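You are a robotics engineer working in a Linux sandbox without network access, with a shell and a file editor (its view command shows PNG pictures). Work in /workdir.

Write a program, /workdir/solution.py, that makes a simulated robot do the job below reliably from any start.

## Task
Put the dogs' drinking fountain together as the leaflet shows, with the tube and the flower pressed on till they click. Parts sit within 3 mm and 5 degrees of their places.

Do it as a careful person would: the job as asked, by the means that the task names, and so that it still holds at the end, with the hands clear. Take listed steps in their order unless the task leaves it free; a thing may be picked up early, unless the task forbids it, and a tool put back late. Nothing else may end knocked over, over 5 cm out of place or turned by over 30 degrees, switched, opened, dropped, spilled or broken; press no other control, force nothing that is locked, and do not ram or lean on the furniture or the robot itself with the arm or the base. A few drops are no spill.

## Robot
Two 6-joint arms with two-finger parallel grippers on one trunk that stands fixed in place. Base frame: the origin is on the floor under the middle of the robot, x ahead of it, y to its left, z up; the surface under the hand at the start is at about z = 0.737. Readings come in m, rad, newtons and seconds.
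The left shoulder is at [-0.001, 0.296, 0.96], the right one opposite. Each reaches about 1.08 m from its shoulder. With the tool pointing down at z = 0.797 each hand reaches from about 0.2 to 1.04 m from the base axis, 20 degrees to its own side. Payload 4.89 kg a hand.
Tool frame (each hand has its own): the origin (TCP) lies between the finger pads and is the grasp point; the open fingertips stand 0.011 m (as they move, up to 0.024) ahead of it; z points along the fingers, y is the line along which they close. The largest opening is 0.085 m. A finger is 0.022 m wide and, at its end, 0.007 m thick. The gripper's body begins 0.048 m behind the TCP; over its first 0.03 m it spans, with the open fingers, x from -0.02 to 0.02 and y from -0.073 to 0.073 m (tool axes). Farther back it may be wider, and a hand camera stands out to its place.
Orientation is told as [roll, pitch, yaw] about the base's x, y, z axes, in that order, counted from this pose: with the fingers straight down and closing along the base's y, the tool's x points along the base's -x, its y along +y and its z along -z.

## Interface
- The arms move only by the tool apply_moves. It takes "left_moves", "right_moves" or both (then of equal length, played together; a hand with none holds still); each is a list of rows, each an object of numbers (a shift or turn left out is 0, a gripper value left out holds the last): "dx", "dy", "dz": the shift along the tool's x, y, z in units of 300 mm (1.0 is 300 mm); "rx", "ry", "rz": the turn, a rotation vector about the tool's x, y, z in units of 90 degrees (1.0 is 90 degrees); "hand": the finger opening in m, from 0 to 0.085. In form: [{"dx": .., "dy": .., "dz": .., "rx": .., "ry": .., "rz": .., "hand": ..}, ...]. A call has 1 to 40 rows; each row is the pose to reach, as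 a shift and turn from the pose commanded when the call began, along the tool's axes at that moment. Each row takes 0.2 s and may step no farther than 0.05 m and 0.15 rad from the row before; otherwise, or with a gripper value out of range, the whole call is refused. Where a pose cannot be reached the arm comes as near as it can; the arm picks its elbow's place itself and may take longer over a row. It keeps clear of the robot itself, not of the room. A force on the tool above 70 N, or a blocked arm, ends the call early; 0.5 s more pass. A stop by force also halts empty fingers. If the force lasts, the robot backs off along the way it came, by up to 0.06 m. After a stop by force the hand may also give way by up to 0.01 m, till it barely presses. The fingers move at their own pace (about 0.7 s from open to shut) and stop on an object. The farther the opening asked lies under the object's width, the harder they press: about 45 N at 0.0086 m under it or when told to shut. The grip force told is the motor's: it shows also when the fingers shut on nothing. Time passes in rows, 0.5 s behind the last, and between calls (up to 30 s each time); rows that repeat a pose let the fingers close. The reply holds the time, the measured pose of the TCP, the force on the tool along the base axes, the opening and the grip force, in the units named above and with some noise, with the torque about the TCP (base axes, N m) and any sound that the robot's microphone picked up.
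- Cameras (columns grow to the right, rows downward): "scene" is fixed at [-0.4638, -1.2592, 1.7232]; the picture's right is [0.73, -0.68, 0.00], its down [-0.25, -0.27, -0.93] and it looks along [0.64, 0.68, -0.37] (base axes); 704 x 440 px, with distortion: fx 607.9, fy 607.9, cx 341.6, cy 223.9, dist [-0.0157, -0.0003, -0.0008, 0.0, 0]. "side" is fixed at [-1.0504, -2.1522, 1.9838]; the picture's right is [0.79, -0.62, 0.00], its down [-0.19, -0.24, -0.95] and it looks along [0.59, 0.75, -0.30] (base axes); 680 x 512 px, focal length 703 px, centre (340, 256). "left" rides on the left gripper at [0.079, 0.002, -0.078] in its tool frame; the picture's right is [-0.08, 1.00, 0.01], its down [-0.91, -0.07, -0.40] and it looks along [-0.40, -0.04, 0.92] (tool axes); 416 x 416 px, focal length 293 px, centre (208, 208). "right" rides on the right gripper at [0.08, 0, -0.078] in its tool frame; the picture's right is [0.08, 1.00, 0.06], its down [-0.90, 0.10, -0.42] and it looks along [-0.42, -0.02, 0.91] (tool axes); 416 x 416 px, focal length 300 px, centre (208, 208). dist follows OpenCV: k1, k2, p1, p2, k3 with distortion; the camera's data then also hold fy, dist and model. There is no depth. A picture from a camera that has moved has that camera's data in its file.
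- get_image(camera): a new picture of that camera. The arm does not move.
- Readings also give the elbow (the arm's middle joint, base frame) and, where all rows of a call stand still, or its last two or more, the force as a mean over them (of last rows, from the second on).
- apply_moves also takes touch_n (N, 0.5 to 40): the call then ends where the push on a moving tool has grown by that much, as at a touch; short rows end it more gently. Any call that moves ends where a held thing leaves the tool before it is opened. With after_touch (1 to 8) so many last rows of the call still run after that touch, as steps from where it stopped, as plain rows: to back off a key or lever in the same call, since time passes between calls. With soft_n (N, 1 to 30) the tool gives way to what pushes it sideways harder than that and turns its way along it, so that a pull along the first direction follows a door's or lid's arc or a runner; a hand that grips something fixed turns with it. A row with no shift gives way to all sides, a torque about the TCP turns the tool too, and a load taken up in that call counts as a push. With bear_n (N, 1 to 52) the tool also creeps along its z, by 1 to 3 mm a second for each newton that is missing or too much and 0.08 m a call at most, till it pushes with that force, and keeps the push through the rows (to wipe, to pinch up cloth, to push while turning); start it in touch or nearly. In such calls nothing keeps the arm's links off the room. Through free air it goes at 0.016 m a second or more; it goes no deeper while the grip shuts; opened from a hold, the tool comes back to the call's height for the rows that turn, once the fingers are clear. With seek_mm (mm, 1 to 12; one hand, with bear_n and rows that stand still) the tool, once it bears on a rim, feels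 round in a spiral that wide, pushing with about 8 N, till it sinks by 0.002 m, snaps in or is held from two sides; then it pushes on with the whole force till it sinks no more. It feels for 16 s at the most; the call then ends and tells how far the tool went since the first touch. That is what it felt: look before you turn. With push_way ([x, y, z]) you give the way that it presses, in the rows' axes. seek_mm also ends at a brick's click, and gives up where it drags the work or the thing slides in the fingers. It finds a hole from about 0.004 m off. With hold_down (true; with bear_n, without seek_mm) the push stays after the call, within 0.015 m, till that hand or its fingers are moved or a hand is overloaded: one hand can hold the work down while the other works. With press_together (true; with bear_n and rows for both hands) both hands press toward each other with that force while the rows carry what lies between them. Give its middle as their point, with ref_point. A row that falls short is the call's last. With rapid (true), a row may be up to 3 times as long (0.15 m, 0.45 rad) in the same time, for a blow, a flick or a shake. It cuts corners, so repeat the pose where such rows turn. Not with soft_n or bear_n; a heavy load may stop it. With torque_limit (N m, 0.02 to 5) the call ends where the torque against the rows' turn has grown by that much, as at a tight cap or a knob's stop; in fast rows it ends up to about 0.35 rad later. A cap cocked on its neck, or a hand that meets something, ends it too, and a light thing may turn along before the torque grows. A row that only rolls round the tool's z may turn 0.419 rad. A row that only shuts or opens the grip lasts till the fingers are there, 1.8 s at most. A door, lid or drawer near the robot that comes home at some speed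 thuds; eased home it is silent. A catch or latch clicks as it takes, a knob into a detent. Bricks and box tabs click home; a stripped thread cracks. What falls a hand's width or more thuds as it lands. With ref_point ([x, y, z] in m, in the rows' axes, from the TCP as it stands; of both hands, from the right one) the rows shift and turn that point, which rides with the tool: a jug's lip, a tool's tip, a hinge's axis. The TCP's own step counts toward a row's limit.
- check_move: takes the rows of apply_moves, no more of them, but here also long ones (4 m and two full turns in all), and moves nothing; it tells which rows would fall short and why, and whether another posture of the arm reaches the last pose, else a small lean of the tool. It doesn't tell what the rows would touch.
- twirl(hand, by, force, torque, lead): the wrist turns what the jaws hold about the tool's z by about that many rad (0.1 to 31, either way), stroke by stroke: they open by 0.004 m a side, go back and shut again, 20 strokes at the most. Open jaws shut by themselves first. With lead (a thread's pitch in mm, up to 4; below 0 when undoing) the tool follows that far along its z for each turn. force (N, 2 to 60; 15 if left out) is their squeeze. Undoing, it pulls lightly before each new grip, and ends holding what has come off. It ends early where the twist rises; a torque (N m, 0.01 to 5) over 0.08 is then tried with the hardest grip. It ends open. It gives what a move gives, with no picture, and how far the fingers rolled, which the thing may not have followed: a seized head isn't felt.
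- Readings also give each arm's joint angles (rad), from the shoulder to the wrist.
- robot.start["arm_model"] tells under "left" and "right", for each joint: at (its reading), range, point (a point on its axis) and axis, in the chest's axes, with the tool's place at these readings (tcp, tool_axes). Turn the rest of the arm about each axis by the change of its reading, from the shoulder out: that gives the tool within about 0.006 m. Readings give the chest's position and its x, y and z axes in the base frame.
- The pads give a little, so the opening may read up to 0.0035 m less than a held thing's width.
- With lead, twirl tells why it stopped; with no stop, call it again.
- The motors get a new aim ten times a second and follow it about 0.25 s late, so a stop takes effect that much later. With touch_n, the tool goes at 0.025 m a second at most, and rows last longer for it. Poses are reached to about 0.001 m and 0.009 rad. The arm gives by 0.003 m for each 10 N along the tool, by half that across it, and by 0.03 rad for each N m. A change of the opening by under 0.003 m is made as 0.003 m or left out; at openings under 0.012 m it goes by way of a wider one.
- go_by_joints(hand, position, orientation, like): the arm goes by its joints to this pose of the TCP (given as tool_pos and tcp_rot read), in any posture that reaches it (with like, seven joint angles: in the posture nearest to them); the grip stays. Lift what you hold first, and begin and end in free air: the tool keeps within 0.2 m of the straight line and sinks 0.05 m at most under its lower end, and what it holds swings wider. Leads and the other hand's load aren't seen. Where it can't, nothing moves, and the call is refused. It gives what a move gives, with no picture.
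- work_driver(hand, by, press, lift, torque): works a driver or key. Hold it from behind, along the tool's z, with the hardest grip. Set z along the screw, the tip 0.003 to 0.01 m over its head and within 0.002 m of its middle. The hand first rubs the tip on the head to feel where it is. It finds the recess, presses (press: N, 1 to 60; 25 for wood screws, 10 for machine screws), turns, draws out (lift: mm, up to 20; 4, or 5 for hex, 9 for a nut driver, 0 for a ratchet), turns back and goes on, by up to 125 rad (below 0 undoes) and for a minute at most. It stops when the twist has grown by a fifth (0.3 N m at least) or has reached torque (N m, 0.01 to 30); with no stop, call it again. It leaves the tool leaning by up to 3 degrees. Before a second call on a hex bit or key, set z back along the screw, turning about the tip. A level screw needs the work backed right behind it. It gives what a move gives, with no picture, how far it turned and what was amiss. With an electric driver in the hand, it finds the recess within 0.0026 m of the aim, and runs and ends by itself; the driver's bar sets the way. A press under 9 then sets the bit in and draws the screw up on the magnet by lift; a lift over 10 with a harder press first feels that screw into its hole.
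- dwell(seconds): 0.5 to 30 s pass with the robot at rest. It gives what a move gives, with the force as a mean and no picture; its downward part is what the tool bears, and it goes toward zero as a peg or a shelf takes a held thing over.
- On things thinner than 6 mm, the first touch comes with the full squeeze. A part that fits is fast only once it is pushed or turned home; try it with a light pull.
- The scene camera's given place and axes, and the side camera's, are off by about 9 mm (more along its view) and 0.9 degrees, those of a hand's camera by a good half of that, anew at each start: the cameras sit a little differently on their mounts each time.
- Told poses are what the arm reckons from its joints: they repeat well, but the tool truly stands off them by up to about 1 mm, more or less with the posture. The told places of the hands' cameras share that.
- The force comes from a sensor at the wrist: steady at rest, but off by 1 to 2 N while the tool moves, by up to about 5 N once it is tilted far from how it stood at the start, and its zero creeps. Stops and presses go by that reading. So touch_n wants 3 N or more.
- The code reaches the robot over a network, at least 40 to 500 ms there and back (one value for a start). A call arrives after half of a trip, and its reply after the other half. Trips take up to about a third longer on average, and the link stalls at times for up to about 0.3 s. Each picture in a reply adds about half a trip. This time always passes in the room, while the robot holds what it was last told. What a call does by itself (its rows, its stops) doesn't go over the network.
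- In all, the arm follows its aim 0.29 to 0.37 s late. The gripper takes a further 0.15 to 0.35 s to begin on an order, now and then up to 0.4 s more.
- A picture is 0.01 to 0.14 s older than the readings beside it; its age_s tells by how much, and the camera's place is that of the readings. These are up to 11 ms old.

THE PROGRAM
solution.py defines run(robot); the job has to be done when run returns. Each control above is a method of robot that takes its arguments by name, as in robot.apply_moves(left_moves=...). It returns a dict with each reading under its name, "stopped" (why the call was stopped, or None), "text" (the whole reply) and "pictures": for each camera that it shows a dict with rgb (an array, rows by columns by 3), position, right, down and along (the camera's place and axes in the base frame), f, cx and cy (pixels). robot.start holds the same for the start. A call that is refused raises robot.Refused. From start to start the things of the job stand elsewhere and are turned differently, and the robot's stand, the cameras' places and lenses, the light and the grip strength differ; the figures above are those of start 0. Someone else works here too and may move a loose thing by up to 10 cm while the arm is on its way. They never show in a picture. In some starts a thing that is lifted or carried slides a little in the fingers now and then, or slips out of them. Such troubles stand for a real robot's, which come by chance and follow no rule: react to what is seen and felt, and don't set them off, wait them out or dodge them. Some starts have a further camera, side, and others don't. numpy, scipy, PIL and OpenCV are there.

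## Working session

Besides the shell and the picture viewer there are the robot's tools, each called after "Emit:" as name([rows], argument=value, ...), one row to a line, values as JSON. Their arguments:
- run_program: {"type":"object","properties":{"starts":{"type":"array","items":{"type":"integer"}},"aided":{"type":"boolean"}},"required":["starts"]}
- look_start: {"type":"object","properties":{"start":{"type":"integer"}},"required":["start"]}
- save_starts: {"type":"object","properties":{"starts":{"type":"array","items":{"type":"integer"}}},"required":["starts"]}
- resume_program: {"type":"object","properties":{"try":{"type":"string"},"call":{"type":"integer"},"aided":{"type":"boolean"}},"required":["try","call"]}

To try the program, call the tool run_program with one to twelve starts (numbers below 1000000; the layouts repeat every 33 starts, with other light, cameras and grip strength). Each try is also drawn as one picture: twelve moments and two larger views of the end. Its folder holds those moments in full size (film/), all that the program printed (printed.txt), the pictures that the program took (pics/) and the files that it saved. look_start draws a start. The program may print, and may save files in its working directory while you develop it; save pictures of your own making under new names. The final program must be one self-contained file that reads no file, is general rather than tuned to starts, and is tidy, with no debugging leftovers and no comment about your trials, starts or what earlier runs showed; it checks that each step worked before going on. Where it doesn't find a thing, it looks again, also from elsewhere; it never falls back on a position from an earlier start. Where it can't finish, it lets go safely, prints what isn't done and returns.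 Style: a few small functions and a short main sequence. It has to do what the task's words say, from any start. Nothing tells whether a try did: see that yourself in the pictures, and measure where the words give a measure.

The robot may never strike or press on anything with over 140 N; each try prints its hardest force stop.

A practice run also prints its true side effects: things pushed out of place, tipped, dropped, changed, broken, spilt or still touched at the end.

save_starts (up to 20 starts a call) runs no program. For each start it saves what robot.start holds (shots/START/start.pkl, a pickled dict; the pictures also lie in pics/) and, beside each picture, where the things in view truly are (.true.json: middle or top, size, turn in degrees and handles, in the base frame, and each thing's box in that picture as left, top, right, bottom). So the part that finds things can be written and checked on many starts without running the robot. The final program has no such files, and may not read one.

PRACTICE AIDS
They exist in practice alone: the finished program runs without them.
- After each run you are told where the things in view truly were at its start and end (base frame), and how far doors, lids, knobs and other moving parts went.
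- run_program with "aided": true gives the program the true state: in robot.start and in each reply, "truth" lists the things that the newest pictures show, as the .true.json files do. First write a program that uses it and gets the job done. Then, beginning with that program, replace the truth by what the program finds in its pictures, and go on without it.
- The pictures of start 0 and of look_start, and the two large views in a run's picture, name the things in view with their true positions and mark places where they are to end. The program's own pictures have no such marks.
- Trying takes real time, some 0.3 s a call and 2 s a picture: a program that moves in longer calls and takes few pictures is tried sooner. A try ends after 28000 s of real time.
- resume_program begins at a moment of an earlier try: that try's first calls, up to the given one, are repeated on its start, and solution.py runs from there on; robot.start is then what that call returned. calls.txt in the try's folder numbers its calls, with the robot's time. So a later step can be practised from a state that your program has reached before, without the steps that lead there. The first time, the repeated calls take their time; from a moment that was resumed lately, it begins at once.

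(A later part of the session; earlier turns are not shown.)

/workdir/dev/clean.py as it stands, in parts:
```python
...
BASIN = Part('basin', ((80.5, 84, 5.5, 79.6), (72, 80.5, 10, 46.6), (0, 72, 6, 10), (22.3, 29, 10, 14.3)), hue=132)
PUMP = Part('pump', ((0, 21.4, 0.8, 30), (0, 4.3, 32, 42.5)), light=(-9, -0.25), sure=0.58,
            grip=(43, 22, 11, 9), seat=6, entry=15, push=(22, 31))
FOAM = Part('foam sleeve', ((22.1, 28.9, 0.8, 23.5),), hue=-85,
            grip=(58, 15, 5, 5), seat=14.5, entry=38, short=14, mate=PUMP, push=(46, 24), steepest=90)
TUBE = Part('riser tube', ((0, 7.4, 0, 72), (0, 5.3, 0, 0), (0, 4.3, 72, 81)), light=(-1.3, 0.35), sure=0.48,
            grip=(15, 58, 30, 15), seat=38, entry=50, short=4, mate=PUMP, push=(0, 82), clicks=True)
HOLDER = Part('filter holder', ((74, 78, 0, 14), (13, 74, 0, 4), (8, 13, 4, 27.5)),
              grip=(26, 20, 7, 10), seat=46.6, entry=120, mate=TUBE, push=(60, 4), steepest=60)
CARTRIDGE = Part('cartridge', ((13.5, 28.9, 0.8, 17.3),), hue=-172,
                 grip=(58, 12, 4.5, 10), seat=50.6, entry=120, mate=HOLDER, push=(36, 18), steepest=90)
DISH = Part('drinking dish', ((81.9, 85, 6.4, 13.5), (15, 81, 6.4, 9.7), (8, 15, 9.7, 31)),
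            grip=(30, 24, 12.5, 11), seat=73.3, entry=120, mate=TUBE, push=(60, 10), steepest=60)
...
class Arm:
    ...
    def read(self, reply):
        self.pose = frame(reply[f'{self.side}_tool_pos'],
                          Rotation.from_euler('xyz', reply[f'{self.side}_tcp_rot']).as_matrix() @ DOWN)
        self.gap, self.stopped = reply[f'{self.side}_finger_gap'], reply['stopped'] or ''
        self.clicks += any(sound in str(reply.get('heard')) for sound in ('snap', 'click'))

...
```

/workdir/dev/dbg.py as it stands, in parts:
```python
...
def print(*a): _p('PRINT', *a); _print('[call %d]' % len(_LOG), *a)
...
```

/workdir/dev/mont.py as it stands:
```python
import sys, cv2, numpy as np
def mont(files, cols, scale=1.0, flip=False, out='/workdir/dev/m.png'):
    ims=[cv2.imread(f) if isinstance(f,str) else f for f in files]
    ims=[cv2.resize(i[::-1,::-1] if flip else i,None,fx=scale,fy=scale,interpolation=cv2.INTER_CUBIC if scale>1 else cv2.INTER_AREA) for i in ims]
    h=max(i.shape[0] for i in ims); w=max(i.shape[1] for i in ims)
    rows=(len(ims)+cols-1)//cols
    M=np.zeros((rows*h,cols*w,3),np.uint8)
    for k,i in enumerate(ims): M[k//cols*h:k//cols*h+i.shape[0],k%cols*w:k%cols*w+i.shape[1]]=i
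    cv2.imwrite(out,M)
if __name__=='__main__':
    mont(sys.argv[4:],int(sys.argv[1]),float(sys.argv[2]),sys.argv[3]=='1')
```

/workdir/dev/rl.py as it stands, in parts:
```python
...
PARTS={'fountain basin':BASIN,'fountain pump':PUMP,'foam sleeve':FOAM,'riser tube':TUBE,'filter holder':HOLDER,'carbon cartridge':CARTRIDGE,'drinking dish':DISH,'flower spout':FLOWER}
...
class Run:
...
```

```bash
cd /workdir; cat dev/p1_vision.py
```

```text
"""Puts the dogs' drinking fountain together in the order of its leaflet.

The hand cameras find each part by fitting its shape to the edges in their pictures. A part is gripped, measured
in the fingers, lowered onto the fountain by feel and looked at once more; the tube and the flower must also be
heard to click. A part that was moved or has slipped is searched for and taken anew.
"""
from collections import namedtuple
from contextlib import suppress
from functools import cache
from itertools import product

import cv2
import numpy as np
from scipy.spatial.transform import Rotation

MM = 0.001
DEG = np.pi / 180
UP = np.array([0.0, 0.0, 1.0])
DOWN = np.diag([-1.0, 1.0, -1.0])
TABLE = 0.737       # rough height of the table top; the cameras measure it
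BOARD = 8 * MM      # thickness of the boards that parts may stand on
ELBOW_ROOM = 0.47   # how far left of the basin a wrist is well clear of the wall
OVERSHOOT = 0.03    # how far past the fountain a wide part is held, so that the camera sees the basin's rim


# ---------------------------------------------------------------- parts

class Part:
    """A round part; lengths are given in mm and kept in m.

    rings: its shape as (inner radius, outer radius, bottom, top[, depth of petals]), upward from its foot
    hue, light: its colour's direction from grey in degrees, or else its range of log brightness against the table
    sure: the support from the pictures at which there is no need to search on
    grip: the width to hold, its height, the lowest height for a fingertip, and how far under the width to close
    seat, entry: the height of its foot over the table when it is home, and where it first meets the fountain
    short: how far short of home it may stop and yet be on its way in
    mate: the part that it has to be centred on
    push: the opening of the fingers, and the height of their tips over its foot, to press it down
    steepest: the greatest tilt, in degrees, at which it can come to lie; a plain ring has no upside
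    """

    def __init__(self, name, rings, hue=None, light=(-9, 9), sure=0.66, grip=(0, 0, 0, 0), seat=0, entry=0, short=2,
                 mate=None, push=(0, 0), clicks=False, steepest=160):
        self.name, self.hue, self.light, self.sure, self.mate, self.clicks = name, hue, light, sure, mate, clicks
        self.rings = np.array([(*ring, 0)[:5] for ring in rings]) * MM
        self.body = max(self.rings, key=lambda ring: (ring[1] ** 2 - ring[0] ** 2) * (ring[3] - ring[2]))
        self.radius = (self.rings[:, 1] + self.rings[:, 4]).max()
        self.height, self.wide, self.steepest = self.rings[:, 3].max(), self.radius > 0.05, steepest * DEG
        self.width, self.grip_height, self.grip_floor, self.squeeze = np.array(grip) * MM
        self.seat, self.entry, self.short, self.push_gap, self.push_height = np.array((seat, entry, short) + push) * MM
        self.pose, self.astray, self.clicked, self.misses = None, False, False, 0


BASIN = Part('basin', ((80.5, 84, 5.5, 79.6), (72, 80.5, 10, 46.6), (0, 72, 6, 10), (22.3, 29, 10, 14.3)), hue=132)
PUMP = Part('pump', ((0, 21.4, 0.8, 30), (0, 4.3, 32, 42.5)), light=(-9, -0.25), sure=0.58,
            grip=(43, 22, 11, 9), seat=6, entry=15, push=(22, 31))
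FOAM = Part('foam sleeve', ((22.1, 28.9, 0.8, 23.5),), hue=-85,
            grip=(58, 15, 5, 5), seat=14.5, entry=38, short=14, mate=PUMP, push=(46, 24), steepest=90)
TUBE = Part('riser tube', ((0, 7.4, 0, 72), (0, 5.3, 0, 0), (0, 4.3, 72, 81)), light=(-1.3, 0.35), sure=0.48,
            grip=(15, 58, 30, 15), seat=38, entry=50, short=4, mate=PUMP, push=(0, 82), clicks=True)
HOLDER = Part('filter holder', ((74, 78, 0, 14), (13, 74, 0, 4), (8, 13, 4, 27.5)),
              grip=(26, 20, 7, 10), seat=46.6, entry=120, mate=TUBE, push=(60, 4), steepest=60)
CARTRIDGE = Part('cartridge', ((13.5, 28.9, 0.8, 17.3),), hue=-172,
                 grip=(58, 12, 4.5, 10), seat=50.6, entry=120, mate=HOLDER, push=(36, 18), steepest=90)
DISH = Part('drinking dish', ((81.9, 85, 6.4, 13.5), (15, 81, 6.4, 9.7), (8, 15, 9.7, 31)),
            grip=(30, 24, 12.5, 11), seat=73.3, entry=120, mate=TUBE, push=(60, 10), steepest=60)
FLOWER = Part('flower', ((5, 12.5, 0, 15), (0, 24.6, 15, 22.6, 2.6), (0, 9.1, 22.6, 25.8), (0, 2.6, 27.5, 28)),
              hue=8, sure=0.6, grip=(53, 19, 5, 12), seat=110, entry=120, short=5, mate=DISH, push=(0, 28),
              clicks=True, steepest=180)
LEAFLET = (PUMP, FOAM, TUBE, HOLDER, CARTRIDGE, DISH, FLOWER)


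class Trouble(Exception):
    """A step did not work out."""


# ---------------------------------------------------------------- geometry

def frame(position=(0, 0, 0), axes=np.eye(3)):
    pose = np.eye(4)
    pose[:3, :3], pose[:3, 3] = axes, position
    return pose


def turn(vector):
    return Rotation.from_rotvec(vector).as_matrix()


def nudged(pose, step):
    """The pose shifted and turned along its own axes."""
    return pose @ frame(step[:3], turn(step[3:]))


def between(pose, other):
    """The step that nudges the pose into the other."""
    local = np.linalg.inv(pose) @ other
    return np.r_[local[:3, 3], Rotation.from_matrix(local[:3, :3]).as_rotvec()]


def shifted(pose, shift):
    return frame(shift) @ pose


def carried(pose, points):
    """Points given in the pose's frame, taken to the outer frame."""
    return points @ pose[:3, :3].T + pose[:3, 3]


def unit(vectors):
    return vectors / (np.linalg.norm(vectors, axis=-1, keepdims=True) + 1e-12)


def apart(one, other):
    """The level distance between two poses."""
    return np.linalg.norm(one[:2, 3] - other[:2, 3])


def tilt(pose):
    return np.arccos(pose[2, 2].clip(-1, 1))


def best(finds):
    """Of pairs of pose and score, the one with the highest score."""
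    return max(finds, key=lambda find: find[1], default=(None, 0))


def circle(radius, height, angles, petals=0.0):
    radius = radius + petals * np.cos(6 * angles)
    return np.c_[radius * np.cos(angles), radius * np.sin(angles), np.full(len(angles), height)]


def hidden(points, eye, part, margin=-0.3 * MM):
    """Which points the part hides from the eye; all in the part's frame."""
    ray = eye - points + 1e-9
    nearest = -(points[:, :2] * ray[:, :2]).sum(1) / (ray[:, :2] ** 2).sum(1)
    result = np.zeros(len(points), bool)
    for inner, outer, bottom, top, petals in part.rings:
        faces = (np.array([[bottom - margin], [top + margin]]) - points[:, 2]) / ray[:, 2]
        enter, leave = np.sort(faces, axis=0).clip(0, 1)
        x, y, _ = (points + np.array([enter, leave, nearest.clip(enter, leave)])[..., None] * ray).T
        radii = np.hypot(x, y) - petals * np.cos(6 * np.arctan2(y, x))
        result |= (leave > enter) & (radii.min(1) < outer + margin) & (radii.max(1) > inner - margin)
    return result


def outline(part, eye, spacing):
    """Points and tangents of the part's edges as the eye sees them; all in the part's frame."""
    rims, points, tangents = set(), [], []
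    for inner, outer, bottom, top, petals in part.rings:
        rims |= {(radius, height, wave) for radius, wave in ((inner, 0), (outer, petals))
                 for height in (bottom, top) if radius}
        if not petals and np.hypot(*eye[:2]) > outer:
            flanks = np.arctan2(eye[1], eye[0]) + np.array([-1, 1]) * np.arccos(outer / np.hypot(*eye[:2]))
            for height in np.arange(bottom + spacing, top - spacing / 2, spacing):
                points.append(circle(outer, height, flanks))
                tangents.append([UP, UP])
    for radius, height, petals in sorted(rims):
        angles = np.linspace(0, 2 * np.pi, int(3 + 6 * radius / (1 + radius / 0.06) / spacing), endpoint=False)
        points.append(circle(radius, height, angles, petals))
        tangents.append(unit(circle(radius, height, angles + 0.01, petals) - points[-1]))
    points, tangents = np.vstack(points), np.vstack(tangents)
    shown = ~hidden(points, eye, part)
    return points[shown], tangents[shown]


def skin(part):
    """Points on the outside of the part."""
    return np.vstack([circle(outer, height, np.arange(0, 2 * np.pi, np.pi / (4 + outer // 0.01)))
                      for _, outer, bottom, top, _ in part.rings
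                      for height in np.linspace(bottom, top, 2 + int((top - bottom) / 0.015))])


def fingertip(gap):
    """How far the fingertips stand ahead of the TCP at this opening."""
    return np.sqrt(0.057 ** 2 - (gap / 2 - 0.005) ** 2) - 0.0325


# ---------------------------------------------------------------- seeing

def sample(image, pixels, border=0):
    maps = pixels.astype(np.float32).reshape(-1, pixels.shape[-2], 2)
    values = cv2.remap(image, maps, None, cv2.INTER_LINEAR, borderValue=border)
    return values.reshape(pixels.shape[:-1] + image.shape[2:])


def camera_pose(picture):
    axes = np.array([picture['right'], picture['down'], picture['along']]).T
    return frame(picture['position'], Rotation.from_matrix(axes).as_matrix())


class View:
    """A hand camera's picture, with its edge directions and the pixels that the gripper leaves free."""

    def __init__(self, picture, mount, correction, gap):
        told = camera_pose(picture)
        self.told, self.camera = told, told @ correction
        self.focal, self.centre = picture['f'], np.array([picture['cx'], picture['cy']]) - 0.5
        self.image = cv2.GaussianBlur(np.asarray(picture['rgb'], np.float32), (0, 0), 0.8)
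        dx, dy = (0.7 * cv2.Scharr(np.sqrt(self.image + 3), -1, i, 1 - i) for i in (1, 0))
        xx, yy, xy = (dx * dx).sum(2), (dy * dy).sum(2), (dx * dy).sum(2)
        self.noise = float(np.sqrt(np.percentile(xx + yy, 40)) + 0.3)
        self.edges = np.dstack([xx - yy, 2 * xy]) / (xx + yy + (2.5 * self.noise) ** 2)[..., None]
        self.free = np.zeros(xx.shape, np.float32)
        self.free[4:-4, 4:-4] = 1
        self.tool, self.likeness = told @ np.linalg.inv(mount), cache(self.likeness)
        self.blank_gripper(self.tool, gap)

    def blank_gripper(self, tool, gap):
        """Marks the pixels that fingers and palm cover."""
        tip, pad = fingertip(gap), gap / 2 - MM
        sections = [(0.012, pad, pad + 0.013, tip + MM), (0.014, pad, pad + 0.023, tip - 0.036),
                    (0.019, pad, pad + 0.034, tip - 0.048), (0.02, 0.006, 0.07, -0.06)]
        for side, pair in product((-1, 1), zip(sections, sections[1:])):
            self.blank(carried(tool, np.array([(x, side * y, z) for half, near, far, z in pair
                                               for x in (-half, half) for y in (near, far)])))
        self.blank(carried(tool, np.array(list(product((-0.021, 0.021), (-0.05, 0.05), (-0.046, -0.06))))))

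    def blank(self, points):
        cv2.fillConvexPoly(self.free, cv2.convexHull(self.project(points).round().astype(np.int32)), 0)

    def project(self, points, camera=None):
        camera = self.camera if camera is None else camera
        local = (points - camera[:3, 3]) @ camera[:3, :3]
        return local[..., :2] / local[..., 2:].clip(0.005) * self.focal + self.centre

    def contour(self, part, pose, others=(), spacing=2.5 * MM):
        """The part's visible edge points in its own frame, with their normals in the picture."""
        eye = self.camera[:3, 3]
        points, tangents = outline(part, carried(np.linalg.inv(pose), eye), spacing)
        for other in others:
            into = np.linalg.inv(other.pose)
            shown = ~hidden(carried(into @ pose, points), carried(into, eye), other, MM)
            points, tangents = points[shown], tangents[shown]
        along = self.project(carried(pose, points + tangents * 1e-4)) - self.project(carried(pose, points))
        return points, unit(along[:, ::-1] * (1, -1))

    def agreement(self, points, normals):
        """The summed fit of the picture's edges to these, and the number of them in sight."""
        if not len(normals):
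            return np.zeros((2,) + points.shape[:-2])
        pixels = self.project(points)
        wanted = np.c_[normals[:, 0] ** 2 - normals[:, 1] ** 2, 2 * normals[:, 0] * normals[:, 1]]
        free = sample(self.free, pixels)
        return np.array([((sample(self.edges, pixels) * wanted).sum(-1) * free).sum(-1), free.sum(-1)])

    def likeness(self, part):
        """Which pixels have the part's colour, taking the table for grey."""
        logs = np.log(self.image + 4)
        light = logs.mean(2)
        tint = logs - light[..., None]
        red, green, blue = np.moveaxis(tint - np.median(tint[self.free > 0], axis=0), 2, 0)
        colour = red - green + 1j * (blue - (red + green) / 2)
        light -= np.median(light[self.free > 0])
        if part.hue is None:
            return np.float32((abs(colour) < 0.25) & (light > part.light[0]) & (light < part.light[1]))
        return np.float32((abs(colour) > 0.18) & (abs(np.angle(colour / np.exp(1j * part.hue * DEG))) < 35 * DEG))

    def trace(self, part, pose, others, reach):
        """Pairs the part's edge points with the nearest strong edges within reach pixels."""
        points, normals = self.contour(part, pose, others)
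        if not len(points):
            return points, normals, normals, np.zeros(0)
        pixels = self.project(carried(pose, points))
        steps = np.arange(-reach - 1, reach + 1.01, 0.2)
        lines = pixels[:, None] + steps[:, None] * normals[:, None]
        colours = sum(sample(self.image, lines + k * normals[:, None, ::-1] * (1, -1)) for k in (-1.5, 0, 1.5)) / 3
        slope, steps = np.linalg.norm(colours[:, 8:] - colours[:, :-8], axis=2) / 1.6, steps[5:-5]
        peaks = slope[:, 1:-1] * (slope[:, 1:-1] >= np.maximum(slope[:, 2:], slope[:, :-2]))
        strength = peaks ** 2 / (peaks ** 2 + (3 * self.noise) ** 2)
        peak = (strength * np.exp(-(steps / reach) ** 2)).argmax(1)
        pixels = pixels + steps[peak, None] * normals
        return points, normals, pixels, strength[np.arange(len(peak)), peak] * (sample(self.free, pixels) > 0.99)


def support(views, part, pose, others=(), shifts=np.zeros((1, 3)), spacing=2.5 * MM, enough=0.05):
    """How well the pictures bear out the part at this pose, from 0 to 1, for each of the shifts.

    It is halved where only the length enough of its edges is in sight.
    """
    total = 0
    for view in views:
        points, normals = view.contour(part, pose, others, spacing)
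        total = total + view.agreement(carried(pose, points) + shifts[:, None], normals)
    return total[0] / (total[1] + enough / spacing)


def grid(reach, step, heights=(0,)):
    line = np.arange(-reach, reach + step / 2, step)
    return np.array(list(product(line, line, heights)))


def robust_step(misfit, weights, drift, slack, scale):
    """A Gauss-Newton step that shrinks the misfit (px) and keeps drift + step within about slack."""
    errors = misfit(np.zeros(len(slack)))
    jacobian = np.array([(misfit(1e-6 * way) - errors) / 1e-6 for way in np.eye(len(slack))]).T
    step = np.zeros(len(slack))
    for _ in range(6):
        weighted = jacobian.T * 0.1 * weights / (1 + ((errors + jacobian @ step) / scale) ** 2)
        step = -np.linalg.solve(weighted @ jacobian + np.diag(slack ** -2.0), weighted @ errors + drift / slack ** 2)
    return step


def refine(views, part, pose, slack, others=(), reaches=(4, 3, 2, 1.5)):
    """Fits the pose to the pictures' edges; slack is its freedom along and about its own axes."""
    drift = np.zeros(6)
    for reach in reaches:
        traces = [view.trace(part, pose, others, reach) for view in views]

        def misfit(step):
            return np.concatenate([((view.project(carried(nudged(pose, step), points)) - pixels) * normals).sum(1)
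                                   for view, (points, normals, pixels, _) in zip(views, traces)])

        step = robust_step(misfit, np.concatenate([trace[3] for trace in traces]), drift, np.array(slack), reach / 4)
        pose, drift = nudged(pose, step), drift + step
    return pose


def freedom(sideways, height, lean=0.0, spin=0.0):
    """Slack for refine, from mm and degrees."""
    return np.array([sideways * MM] * 2 + [height * MM] + [lean * DEG] * 2 + [spin * DEG]) + 1e-6


def spins(part, pose):
    """The turns of the pose about its axis that look different."""
    return [nudged(pose, (0, 0, 0, 0, 0, spin * DEG)) for spin in (range(0, 60, 10) if part is FLOWER else (0,))]


def match(views, part, poses, shifts, slack, others=(), tries=3):
    """The part's best pose near any of the poses under any of the shifts, and its support."""
    scores = np.array([support(views, part, pose, others, shifts, 4 * MM) for pose in poses])
    fits = [refine(views, part, shifted(poses[i], shifts[j]), slack, others)
            for i, j in zip(*np.unravel_index(np.argsort(-scores, None)[:tries], scores.shape))]
    return best((pose, support(views, part, pose, others)[0]) for pose in fits)


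def settle(views, part, pose, others):
    """Like match, for a part that may lie askew, or the other way round, and is only roughly at this pose."""
    for tries in (1, 2):
        pose, _ = match(views, part, spins(part, pose), grid(0.002, 0.002, (-0.002, 0, 0.002)), freedom(5, 5, 8, 20),
                        others, tries)
        pose = max(pose, nudged(pose, (0, 0, part.body[2:4].sum(), np.pi, 0, 0)),
                   key=lambda end: (tilt(end) <= part.steepest, support(views, part, end, others, enough=2)[0]))
    return pose, support(views, part, pose, others)[0]


def body_points(part):
    """A few points in the part's body; near the rim for the two discs, whose edges the basin's can pass for."""
    if part in (HOLDER, DISH):
        return circle(HOLDER.radius - 2 * MM, part.rings[0, 3], np.arange(20) * 2.4)
    inner, outer, bottom, top, _ = part.body
    points = circle(0.4 * inner + 0.6 * outer, 0, np.arange(10) * 2.4)
    points[:, 2] = np.linspace(bottom, top, 12)[1:-1]
    return points


def colour_share(views, part, pose, shifts=np.zeros((1, 3))):
    """The share of the part's body that shows its colour if it is at this pose, for each of the shifts."""
    like = seen = 0
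    for view in views:
        pixels = view.project(carried(pose, body_points(part)) + shifts[:, None])
        free = sample(view.free, pixels, 1)
        like, seen = like + (sample(view.likeness(part), pixels) * free).sum(1), seen + free.sum(1)
    return like / (seen + 1.5)


def vetted(views, part, pose, score):
    """The find as it is, or with no support if too little of the part's colour shows there."""
    return pose, score * (colour_share(views, part, pose)[0] > (0.55 if part.wide else 0.35))


def search(views, part, middle, reach, heights, others=(), play=0.3):
    """The likeliest upright pose of the part near middle, and its support; play is the heights' doubt in mm."""
    tile, finds = grid(0.045, 0.003, heights), []
    for corner in middle + grid(np.ceil(reach / 0.09 - 0.5) * 0.09, 0.09):
        near = np.linalg.norm(corner + tile - middle, axis=1) < reach
        shifts = tile[near & (colour_share(views, part, frame(corner), tile) > 0.6)]
        if len(shifts):
            scores = support(views, part, frame(corner), others, shifts, 7 * MM)
            finds.append((frame(corner + shifts[scores.argmax()]), scores.max()))
    return best(match(views, part, spins(part, pose), grid(0.003, 0.0015), freedom(5, play, 0, 20), others, 1)
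                for pose, _ in sorted(finds, key=lambda find: -find[1])[:8])


def relief(spots, parts):
    """The height of the table, or of the upright parts on it, at the spots."""
    heights = spots[:, 2]
    for part in parts:
        radii = np.linalg.norm(spots[:, :2] - part.pose[:2, 3], axis=1)
        for inner, outer, _, top, _ in part.rings:
            heights = np.maximum(heights, (part.pose[2, 3] + top) * ((radii > inner - MM) & (radii < outer + MM)))
    return np.float32(heights)


def landings(part, spots, step, others):
    """For attitudes all round: the part's pose, and the shifts that rest it on what lies at each spot of a grid."""
    ground = relief(spots, others).reshape(round(len(spots) ** 0.5), -1).T.copy()
    on_two_petals = turn((part is FLOWER) * 30 * DEG * UP)
    for slope in np.arange(0, part.steepest + DEG, (10 if part.wide else 15) * DEG):
        for heading in np.linspace(0, 2 * np.pi, int(1.01 + 35 * np.sin(slope)), endpoint=False):
            axes = turn(heading * UP) @ turn((0, slope, 0)) @ on_two_petals
            pose = frame(-axes[:, 2] * part.height / 2, axes)
            points = carried(pose, skin(part))
            heights = (sample(ground, (spots[:, None] - spots[0] + points)[..., :2] / step) - points[:, 2]).max(1)
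            for level in spots[0, 2] + np.array([0, BOARD]):
                yield pose, np.c_[spots[:, :2], np.maximum(heights, level - points[:, 2].min())]


def hunt(views, part, middle, reach, others):
    """Poses near middle, with their support and the best first, of a part that may have fallen any way up."""
    step = 2 * MM + reach / 100
    spots = middle + grid(reach, step)
    scores, poses, finds = np.zeros(len(spots)), np.zeros((len(spots), 4, 4)), []
    for pose, shifts in landings(part, spots, step, others):
        likely = np.flatnonzero(colour_share(views, part, pose, shifts) > 0.4)
        if len(likely):
            new = support(views, part, shifted(pose, middle), (), shifts[likely] - middle, 7 * MM)
            better = likely[new > scores[likely]]
            scores[likely] = np.maximum(scores[likely], new)
            poses[better] = pose
            poses[better, :3, 3] += shifts[better]
    while len(finds) < 40 and scores.max() > 0.05:
        top = scores.argmax()
        pose, score = settle(views, part, poses[top], others)
        if not part.wide:
            slid = support(views, part, pose, others, np.outer((-12, -6, 6, 12), MM * pose[:3, 2])).mean()
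            score = min(score, 0.2 + 2 * (score - slid))  # a mere straight edge would fit as well all along
        finds.append(vetted(views, part, pose, score))
        scores[np.linalg.norm(spots - spots[top], axis=1) < 2.3 * step] = 0
    return sorted(finds, key=lambda find: -find[1])


def solve_mount(views, sightings, guess, doubt):
    """The camera's true place on its bracket, and the basin's pose, from its sightings in the views."""
    prior = state = np.r_[np.zeros(6), guess[:3, 3]]
    slack = np.r_[[0.01] * 3, [0.02] * 3, [doubt] * 3]
    for reach in (2, 3, 2, 1.5):
        traces = [view.trace(BASIN, pose, (), reach) for view, pose in zip(views, sightings)]

        def misfit(step):
            new = state + step
            return np.concatenate([((view.project(points + new[6:], nudged(view.told, new[:6])) - pixels)
                                    * normals).sum(1) for view, (points, normals, pixels, _) in zip(views, traces)])

        for scale in (10, reach / 4):
            state = state + robust_step(misfit, np.concatenate([trace[3] for trace in traces]),
                                        state - prior, slack, scale)
        sightings = [frame(state[6:])] * len(views)
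        for view in views:
            view.camera = nudged(view.told, state[:6])
    return nudged(np.eye(4), state[:6]), frame(state[6:])
```

```bash
cd /workdir; cat dev/p2_arm.py
```

```text
# ---------------------------------------------------------------- arms

def leaning(heading, lean):
    """Tool axes with the camera facing the heading and the fingers tipped that way by lean."""
    return turn(heading * UP) @ turn((0, -lean, 0)) @ DOWN


def raised(pose, height):
    """The pose lifted to at least this height."""
    return shifted(pose, max(0, height - pose[2, 3]) * UP)


class Arm:
    """One arm with its gripper and camera; aim is the commanded pose, pose the measured one."""

    def __init__(self, robot, side):
        self.robot, self.side, self.sign = robot, side, 1 if side == 'left' else -1
        self.shoulder = np.add(robot.start['arm_model'][side]['point'][0], robot.start['chest position'])
        self.clicks = 0
        self.read(robot.start)
        self.aim, self.correction = self.pose, np.eye(4)
        self.mount = np.linalg.inv(self.pose) @ camera_pose(robot.start['pictures'].get(side) or self.picture())

    def read(self, reply):
        self.pose = frame(reply[f'{self.side}_tool_pos'],
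                          Rotation.from_euler('xyz', reply[f'{self.side}_tcp_rot']).as_matrix() @ DOWN)
        self.gap, self.stopped = reply[f'{self.side}_finger_gap'], reply['stopped'] or ''
        self.clicks += any(sound in str(reply.get('heard')) for sound in ('snap', 'click'))

    def picture(self):
        return self.robot.get_image(camera=self.side)['pictures'][self.side]

    def look(self):
        return View(self.picture(), self.mount, self.correction, self.gap)

    def rows(self, poses, step):
        """Rows for apply_moves that lead from the commanded pose straight through the poses."""
        rows = []
        for begin, end in zip((self.aim,) + poses, poses):
            way = between(begin, end)
            count = int(max(np.linalg.norm(way[:3]) / step, np.linalg.norm(way[3:]) / 0.13)) + 1
            for share in np.arange(1, count + 1) / count:
                values = between(self.aim, nudged(begin, share * way)) / np.repeat((0.3, 90 * DEG), 3)
                rows.append(dict(zip(('dx', 'dy', 'dz', 'rx', 'ry', 'rz'), values.tolist())))
        return rows

    def play(self, rows, **options):
        try:
            self.read(self.robot.apply_moves(**{f'{self.side}_moves': rows}, **options))
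        except self.robot.Refused as refusal:
            raise Trouble(f'a move was refused: {refusal}') from None

    def move(self, *poses, gap=None, step=0.04):
        """Moves through free air; raises Trouble if the arm is stopped or falls short."""
        rows, before = self.rows(poses, step), self.gap
        if len(rows) > 40 and len(poses) > 1:
            self.move(*poses[:-1], gap=gap, step=step)
            return self.move(poses[-1], step=step)
        self.play(rows if gap is None else [dict(row, hand=float(gap)) for row in rows])
        miss = between(poses[-1], self.pose)
        if self.stopped or np.linalg.norm(miss[:3]) > 8 * MM:
            self.aim = self.pose
            if 'left the tool' in self.stopped and self.gap > before - 3 * MM:  # a soft thing may only have shifted
                return self.move(*poses, gap=gap, step=step)
            raise Trouble(self.stopped or f'the {self.side} arm fell short')
        close = np.linalg.norm(miss[:3]) < 1.5 * MM and np.linalg.norm(miss[3:]) < 0.8 * DEG
        self.aim = nudged(poses[-1], 0.25 * miss) if close else self.pose

    def feel(self, pose, newtons, step=3 * MM):
        """Moves toward the pose until the push has grown by so many newtons or what is held gives way."""
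        begin, way = self.aim[:3, 3], unit(pose[:3, 3] - self.aim[:3, 3])
        self.play(self.rows((pose,), max(step, (pose[:3, 3] - begin) @ way / 39)), touch_n=newtons)
        if self.stopped and not any(reason in self.stopped for reason in ('as was asked', 'left the tool')):
            self.aim = self.pose
            raise Trouble(self.stopped)
        self.aim = frame(begin + way * ((self.pose[:3, 3] - begin) @ way), pose[:3, :3]) if self.stopped else pose

    def set_gap(self, gap):
        for _ in range(3):
            self.play([{'hand': float(np.clip(gap, 0, 0.085))}])
            if not self.stopped:
                return
            self.aim = self.pose

    def holds(self, part):
        return abs(self.gap - part.width) < 7.5 * MM

    def bearing(self, point):
        """The heading of the arm's plane when its wrist is over the point."""
        x, y, _ = point - self.shoulder
        return np.arctan2(y, x) + self.sign * np.arcsin(min(1, 0.134 / np.hypot(x, y)))

    def wrist(self, pose):
        """The places of the three wrist joints at this pose, from the hand inward."""
        last = pose[:3, 3] - 0.242 * pose[:3, 2]
        heading = self.bearing(last)
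        across = np.array([-np.sin(heading), np.cos(heading), 0])
        middle = last - 0.1 * unit(np.cross(pose[:3, 2], across))
        return np.array([last, middle, middle + self.sign * 0.134 * across])

    def posture(self, pose):
        """The distance from shoulder to wrist and the roll of the last joint at this pose."""
        last, middle, inner = self.wrist(pose)
        x, y, _ = (last - middle) @ pose[:3, :3]
        return np.linalg.norm(inner - self.shoulder), np.arctan2(y, -x)

    def unwind(self, end):
        """Rolls the hand on the spot if the straight way to the end pose would take the wrist to its stop."""
        way = between(self.aim, end)
        rolls = [self.posture(nudged(self.aim, share * way))[1] for share in np.linspace(0, 1, 30)]
        if np.abs(rolls).max() > 2.9:
            for _ in range(2):
                self.move(nudged(self.aim, (0, 0, 0, 0, 0, (rolls[-1] - rolls[0]) / 2)))

    def reaches(self, *poses):
        return all(0.29 < stretch < 0.803 and abs(roll) < 2.7 for stretch, roll in map(self.posture, poses))


def gripper_points(gap):
    """Points on the outside of fingers, gripper, camera and wrist, in the tool frame."""
    tip, pad = fingertip(gap), gap / 2
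    corners = [(0.011, pad, tip), (0.011, pad + 0.008, tip), (0.008, pad + 0.013, tip - 0.008),
               (0.012, pad + 0.019, tip - 0.026), (0.016, pad + 0.028, tip - 0.042),
               (0.02, 0.06 + 0.3 * pad, -0.055), (0.05, 0.03, -0.075), (0.06, 0.06, -0.2)]
    sections = np.vstack([np.linspace(*pair, 6) for pair in zip(corners, corners[1:])])
    points = [(x * i, y * j, z) for x, y, z in sections for i in (-1, 0, 1) for j in (-1, 0, 1) if j or z < -0.05]
    camera = [(x, y, -0.042 - 0.43 * x) for x in np.linspace(0.04, 0.1, 11) for y in np.linspace(-0.025, 0.025, 5)]
    return np.array(points + camera)


def clearance(points, parts):
    """The least distance of the points from the parts, taken to be solid down to the table."""
    least = 0.02
    for part in parts:
        x, y, z = carried(np.linalg.inv(part.pose), points).T
        inner, outer, bottom, top, petals = part.rings.T[..., None]
        radial = np.maximum(inner - np.hypot(x, y), np.hypot(x, y) - outer - petals)
        axial = z - top if tilt(part.pose) < 20 * DEG else np.maximum(z - top, bottom - z)
        least = min(least, np.maximum(radial, axial).min())
    return least


def hold(part, lean, depth):
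    """The tool's pose in the part's frame when it grips with this lean, its tips at most depth past the grip."""
    if abs(lean) < 50 * DEG:
        depth = min(depth, (part.grip_height - part.grip_floor - 0.011 * abs(np.sin(lean))) / np.cos(lean))
    axes = leaning(0, lean)
    return frame(part.grip_height * UP - axes[:, 2] * (fingertip(part.width) - depth), axes)


def backed(pose, distance):
    """The tool pose drawn back along the fingers."""
    return shifted(pose, -distance * pose[:3, 2])
```

```bash
cd /workdir; grep -n "" runs/028_start155/log.txt | sed -n '/filter holder direct/,/drinking dish direct/p' | cut -c1-260 | tail -110
```

```text
199:   @127 choose_route bring filter holder direct cost 26 right lean 0 gap 44 goal tilt 0
200:#128 237s r move<cross [ 837.3 -207.6  916.8] [-0.2  0.3  0.2] F [0.4 0.  0.7] gap 85.2 0N  
201:   @129 match sight_fountain fountain 0.80 [ 837.3 -207.9  746.6] tilt 0.0 err [ 1.3 -1.9  0.6] ttilt 0
202:   @129 refine sight_seat riser tube [ 837.4 -207.8  784.6] tilt 0.0 err [ 0.4 -1.8  0.6] ttilt 0
203:#130 239s r move<cross [ 839.4 -400.4  885. ] [  0.2   0.1 -14.6] F [ 0.7 -0.2  0.7] gap 44.7 0N  
204:   @131 match sight filter holder 0.78 [ 839.8 -400.5  754.6] tilt 0.0 err [ 0.8 -1.5  0.6] ttilt 0
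205:   @131 match sight filter holder 0.78 [ 839.8 -400.5  754.6] tilt 0.0 err [ 0.8 -1.5  0.6] ttilt 0
206:#132 243s r feel<close_in<pick [ 839.6 -400.4  827.4] [  0.2   0.  -14.6] F [ 0.4 -0.1  0.5] gap 44.7 0N {'touch_n': 5} 
207:   @133 match sight filter holder 0.78 [ 839.8 -400.5  754.6] tilt 0.0 err [ 0.8 -1.5  0.6] ttilt 0
208:   @133 match sight filter holder 0.80 [ 839.8 -400.5  754.6] tilt 0.0 err [ 0.8 -1.5  0.6] ttilt 0
209:#134 246s r feel<close_in<pick [ 839.7 -400.2  797. ] [  0.2   0.  -15.1] F [0.3 0.1 0.1] gap 44.7 0N {'touch_n': 5} 
210:   @135 match sight filter holder 0.72 [ 839.8 -400.1  754.6] tilt 0.0 err [ 0.8 -1.1  0.6] ttilt 0
211:   @135 match sight filter holder 0.78 [ 839.8 -400.4  754.6] tilt 0.0 err [ 0.8 -1.4  0.6] ttilt 0
212:#136 248s r feel<close_in<pick [ 839.7 -400.1  784.7] [  0.2   0.  -15.6] F [0.7 0.2 0.5] gap 44.7 0N {'touch_n': 5} 
213:#137 249s r set_gap<pick<bring [ 839.7 -400.1  784.8] [  0.2   0.  -15.6] F [0.1 0.1 1.2] gap 24.0 39N  
214:   @138 match pick filter holder 0.74 [ 839.1 -400.8  754.6] tilt 0.0 err [ 0.1 -1.8  0.6] ttilt 0
215:#139 251s r move<carry [ 839.6 -399.9  912.1] [  0.2   0.  -15.6] F [ 0.6  0.  -1.2] gap 24.0 39N  
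216:#140 254s r move<carry [ 868.3 -207.1  911.5] [ 0.1 -0.2 -0.5] F [ 0.3  0.2 -0.8] gap 24.0 38N  
217:   @141 match check_grip filter holder 0.77 [ 868.1 -207.8  880.8] tilt 0.3 err [ 1.  -1.8  0.8] ttilt 0
218:   @141 match check_grip filter holder 0.76 [ 868.1 -207.8  881. ] tilt 0.2 err [ 1.  -1.8  1. ] ttilt 0
219:   @141 check_grip line_up SAME col 0.83 [ 868.1 -207.8  881. ] tilt 0.2 err [ 1.  -1.8  1. ] ttilt 0
220:   @141 match sight_fountain fountain 0.74 [ 837.5 -208.   746.6] tilt 0.0 err [ 1.5 -2.   0.6] ttilt 0
221:#142 255s r move<line_up [ 837.7 -207.5  904.2] [ 0.1 -0.2  0. ] F [ 0.5  0.2 -0.7] gap 24.0 38N  
222:#143 262s r feel<lower<lower [ 838.5 -207.   830.9] [ 0.  -0.1 -0.1] F [0.5 0.  0.6] gap 24.0 39N {'touch_n': 4} TOUCH
223:#144 264s r feel<lower<lower [ 838.3 -207.2  830.8] [ 0.  -0.1  0. ] F [0.6 0.4 0.8] gap 24.0 39N {'touch_n': 6} TOUCH
224:   @145 match check_grip filter holder 0.74 [ 837.8 -208.4  793.3] tilt 0.2 err [ 0.7 -1.3  0.3] ttilt 0
225:   @145 match check_grip filter holder 0.50 [ 837.9 -208.4  800.7] tilt 0.3 err [ 0.8 -1.4  7.7] ttilt 0
226:   @145 check_grip lower SLID col 0.90 [ 837.8 -208.4  793.3] tilt 0.2 err [ 0.7 -1.3  0.3] ttilt 0
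227:#146 265s r move<insert [ 837.5 -206.8  831.1] [ 0.  -0.1  0. ] F [ 0.5 -0.4  0.3] gap 24.0 39N  
228:#147 266s r set_gap<let_go<insert [ 836.9 -207.8  831.1] [0.3 0.3 0. ] F [ 0.5 -0.1  0.3] gap 36.3 0N  
229:#148 268s r move<let_go [ 837.1 -207.3  936.7] [0.3 0.3 0. ] F [ 0.8  0.4 -0.2] gap 36.3 0N  
230:#149 270s r move<cross [ 815.  -221.9  954.2] [ 0.  -0.1  5.3] F [ 1.   0.2 -0.3] gap 85.2 0N  
231:   @150 match sight_fountain fountain 0.78 [ 837.1 -207.7  746.6] tilt 0.0 err [ 1.1 -1.7  0.6] ttilt 0
232:   @150 match seated filter holder 0.67 [ 832.3 -208.4  806.1] tilt 1.3 err [-3.9 -1.6 13.1] ttilt 0
233:   @150 match on_seat filter holder 0.65 [ 837.1 -207.8  793.2] tilt 0.1 err [ 1.1 -0.7  0.2] ttilt 0
234:   @150 seated done True
235:   @150 choose_route bring cartridge direct cost 22 right lean 0 gap 76 goal tilt 0
236:#151 275s r move<cross [ 744.1 -548.6  879.3] [  0.    0.2 -15.9] F [0.7 0.  0.1] gap 76.5 0N  
237:   @152 match sight cartridge 0.79 [ 743.8 -547.7  754.6] tilt 0.0 err [-0.2 -1.7  0.6] ttilt 0
238:   @152 match sight cartridge 0.79 [ 743.8 -547.6  754.6] tilt 0.0 err [-0.2 -1.6  0.6] ttilt 0
239:#153 279s r feel<close_in<pick [ 743.7 -547.9  819.3] [  0.    0.1 -15.9] F [0.  0.2 0.4] gap 76.5 0N {'touch_n': 5} 
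240:   @154 match sight cartridge 0.77 [ 743.9 -547.7  754.6] tilt 0.0 err [-0.1 -1.7  0.6] ttilt 0
241:   @154 match sight cartridge 0.83 [ 743.9 -547.7  754.6] tilt 0.0 err [-0.1 -1.7  0.6] ttilt 0
242:#155 282s r feel<close_in<pick [ 744.3 -548.   790.9] [  0.    0.1 -15.9] F [0.2 0.  0.5] gap 76.5 0N {'touch_n': 5} 
243:   @156 match sight cartridge 0.75 [ 743.8 -547.7  754.6] tilt 0.0 err [-0.2 -1.7  0.6] ttilt 0
244:   @156 match sight cartridge 0.84 [ 743.9 -547.7  754.6] tilt 0.0 err [-0.1 -1.7  0.6] ttilt 0
245:#157 283s r feel<close_in<pick [ 744.3 -547.7  779. ] [  0.    0.1 -15.9] F [0.2 0.2 0.2] gap 76.5 0N {'touch_n': 5} 
246:#158 285s r set_gap<pick<bring [ 744.4 -547.7  779.2] [ -0.1   0.1 -15.9] F [0.1 0.1 0. ] gap 56.7 44N  
247:   @159 match pick cartridge 0.69 [ 743.6 -548.7  754.6] tilt 0.0 err [-0.4 -1.7  0.6] ttilt 0
248:#160 288s r move<carry [ 743.5 -547.5  907. ] [  0.    0.1 -15.9] F [ 0.6 -0.1 -0.9] gap 56.7 44N  
249:#161 291s r move<carry [ 838.2 -206.7  906.3] [-0.2  0.2 -0.2] F [ 0.5 -0.4  0. ] gap 56.7 44N  
250:   @162 match check_grip cartridge 0.63 [ 837.4 -207.7  881.9] tilt 0.8 err [ 0.5 -1.7  0.9] ttilt 0
251:   @162 match check_grip cartridge 0.63 [ 837.6 -207.8  881.6] tilt 0.2 err [ 0.7 -1.7  0.6] ttilt 0
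252:   @162 check_grip line_up SAME col 0.87 [ 837.6 -207.8  881.6] tilt 0.2 err [ 0.7 -1.7  0.6] ttilt 0
253:   @162 match sight_fountain fountain 0.73 [ 836.8 -208.2  746.6] tilt 0.0 err [ 0.8 -2.2  0.6] ttilt 0
254:   @162 refine sight_seat filter holder [ 836.8 -208.2  793.2] tilt 0.0 err [ 0.8 -1.2  0.2] ttilt 0
255:#163 292s r move<line_up [ 836.7 -207.5  900.1] [-0.2  0.2 -0.2] F [ 0.7  0.4 -0.2] gap 56.7 44N  
256:#164 300s r feel<lower<lower [ 837.3 -207.3  822.3] [-0.1  0.2 -0.2] F [0.3 0.3 0.8] gap 56.7 44N {'touch_n': 4} TOUCH
257:#165 301s r move<insert [ 837.3 -207.3  822.3] [-0.2  0.2 -0.2] F [0.6 0.4 0.8] gap 56.7 44N  
258:#166 302s r set_gap<let_go<insert [ 837.3 -207.3  822.2] [-0.1  0.2 -0.2] F [0.5 0.  0.4] gap 68.7 0N  
259:#167 304s r move<let_go [ 837.2 -207.1  936.4] [-0.1  0.2 -0.2] F [ 0.6 -0.2 -0.4] gap 68.7 0N  
260:#168 305s r move<cross [ 814.6 -222.7  948.3] [ 0.  -0.1  5.8] F [1.  0.3 0. ] gap 85.2 0N  
261:   @169 match sight_fountain fountain 0.72 [ 837.5 -208.   746.6] tilt 0.0 err [ 1.5 -2.   0.6] ttilt 0
262:   @169 match seated cartridge 0.74 [ 838.7 -208.1  800.7] tilt 0.2 err [-0.3 -1.1  3.7] ttilt 0
263:   @169 match on_seat cartridge 0.68 [ 838.8 -208.7  797.3] tilt 0.1 err [-0.2 -1.7  0.3] ttilt 0
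264:   @169 seated done True
265:   @169 choose_route bring drinking dish direct cost 63 right lean 20 gap 48 goal tilt 0
```

```bash
cd /workdir/dev; cat > fin2.py <<'E'
from rl import *
import collections,os
D=collections.defaultdict(list)
for pat in sys.argv[1:]:
  for d in sorted(glob.glob('/workdir/runs/%s*'%pat)):
    if 'complete' not in open(d+'/printed.txt').read() or not os.path.exists(d+'/log.pkl'): continue
    r=Run(os.path.basename(d)); T={}
    for _,_,rep in r.log:
        for t in rep.get('truth') or []:
            if t['name'] in PARTS: T[PARTS[t['name']]]=np.array(t['centre'])
    if not T: continue
    for a,b in ((PUMP,BASIN),(TUBE,PUMP),(FOAM,PUMP),(HOLDER,TUBE),(CARTRIDGE,HOLDER),(CARTRIDGE,TUBE),(CARTRIDGE,BASIN),(DISH,BASIN),(FOAM,BASIN)):
        D[a.name,b.name].append(tuple(sorted(np.abs(np.round((T[a]-T[b])[:2]*1000)).astype(int).tolist())))
for k,v in D.items(): print(k,sorted(collections.Counter(v).items()))
E
python fin2.py 013 020 021 022 023 025 027 028
```

```text
('pump', 'basin') [((0, 0), 32), ((0, 1), 44), ((1, 1), 4)]
('riser tube', 'pump') [((0, 0), 80)]
('foam sleeve', 'pump') [((0, 0), 34), ((0, 1), 40), ((1, 1), 6)]
('filter holder', 'riser tube') [((0, 0), 43), ((0, 1), 30), ((1, 1), 7)]
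('cartridge', 'filter holder') [((0, 0), 32), ((0, 1), 37), ((1, 1), 11)]
('cartridge', 'riser tube') [((0, 0), 28), ((0, 1), 35), ((0, 2), 3), ((1, 1), 12), ((1, 2), 2)]
('cartridge', 'basin') [((0, 0), 16), ((0, 1), 37), ((0, 2), 3), ((0, 3), 1), ((1, 1), 17), ((1, 2), 5), ((1, 3), 1)]
('drinking dish', 'basin') [((0, 0), 21), ((0, 1), 38), ((0, 2), 1), ((1, 1), 20)]
('foam sleeve', 'basin') [((0, 0), 42), ((0, 1), 32), ((0, 2), 1), ((1, 1), 5)]
```

```bash
cd /workdir; grep -nE "_LOWCHANCE|pickle|open\(|truth|development" solution.py; python -c "import ast;ast.parse(open('solution.py').read());print('ok')"; awk 'length>120' solution.py | wc -l; cp solution.py dev/good029.py
```

```text
ok
0
```

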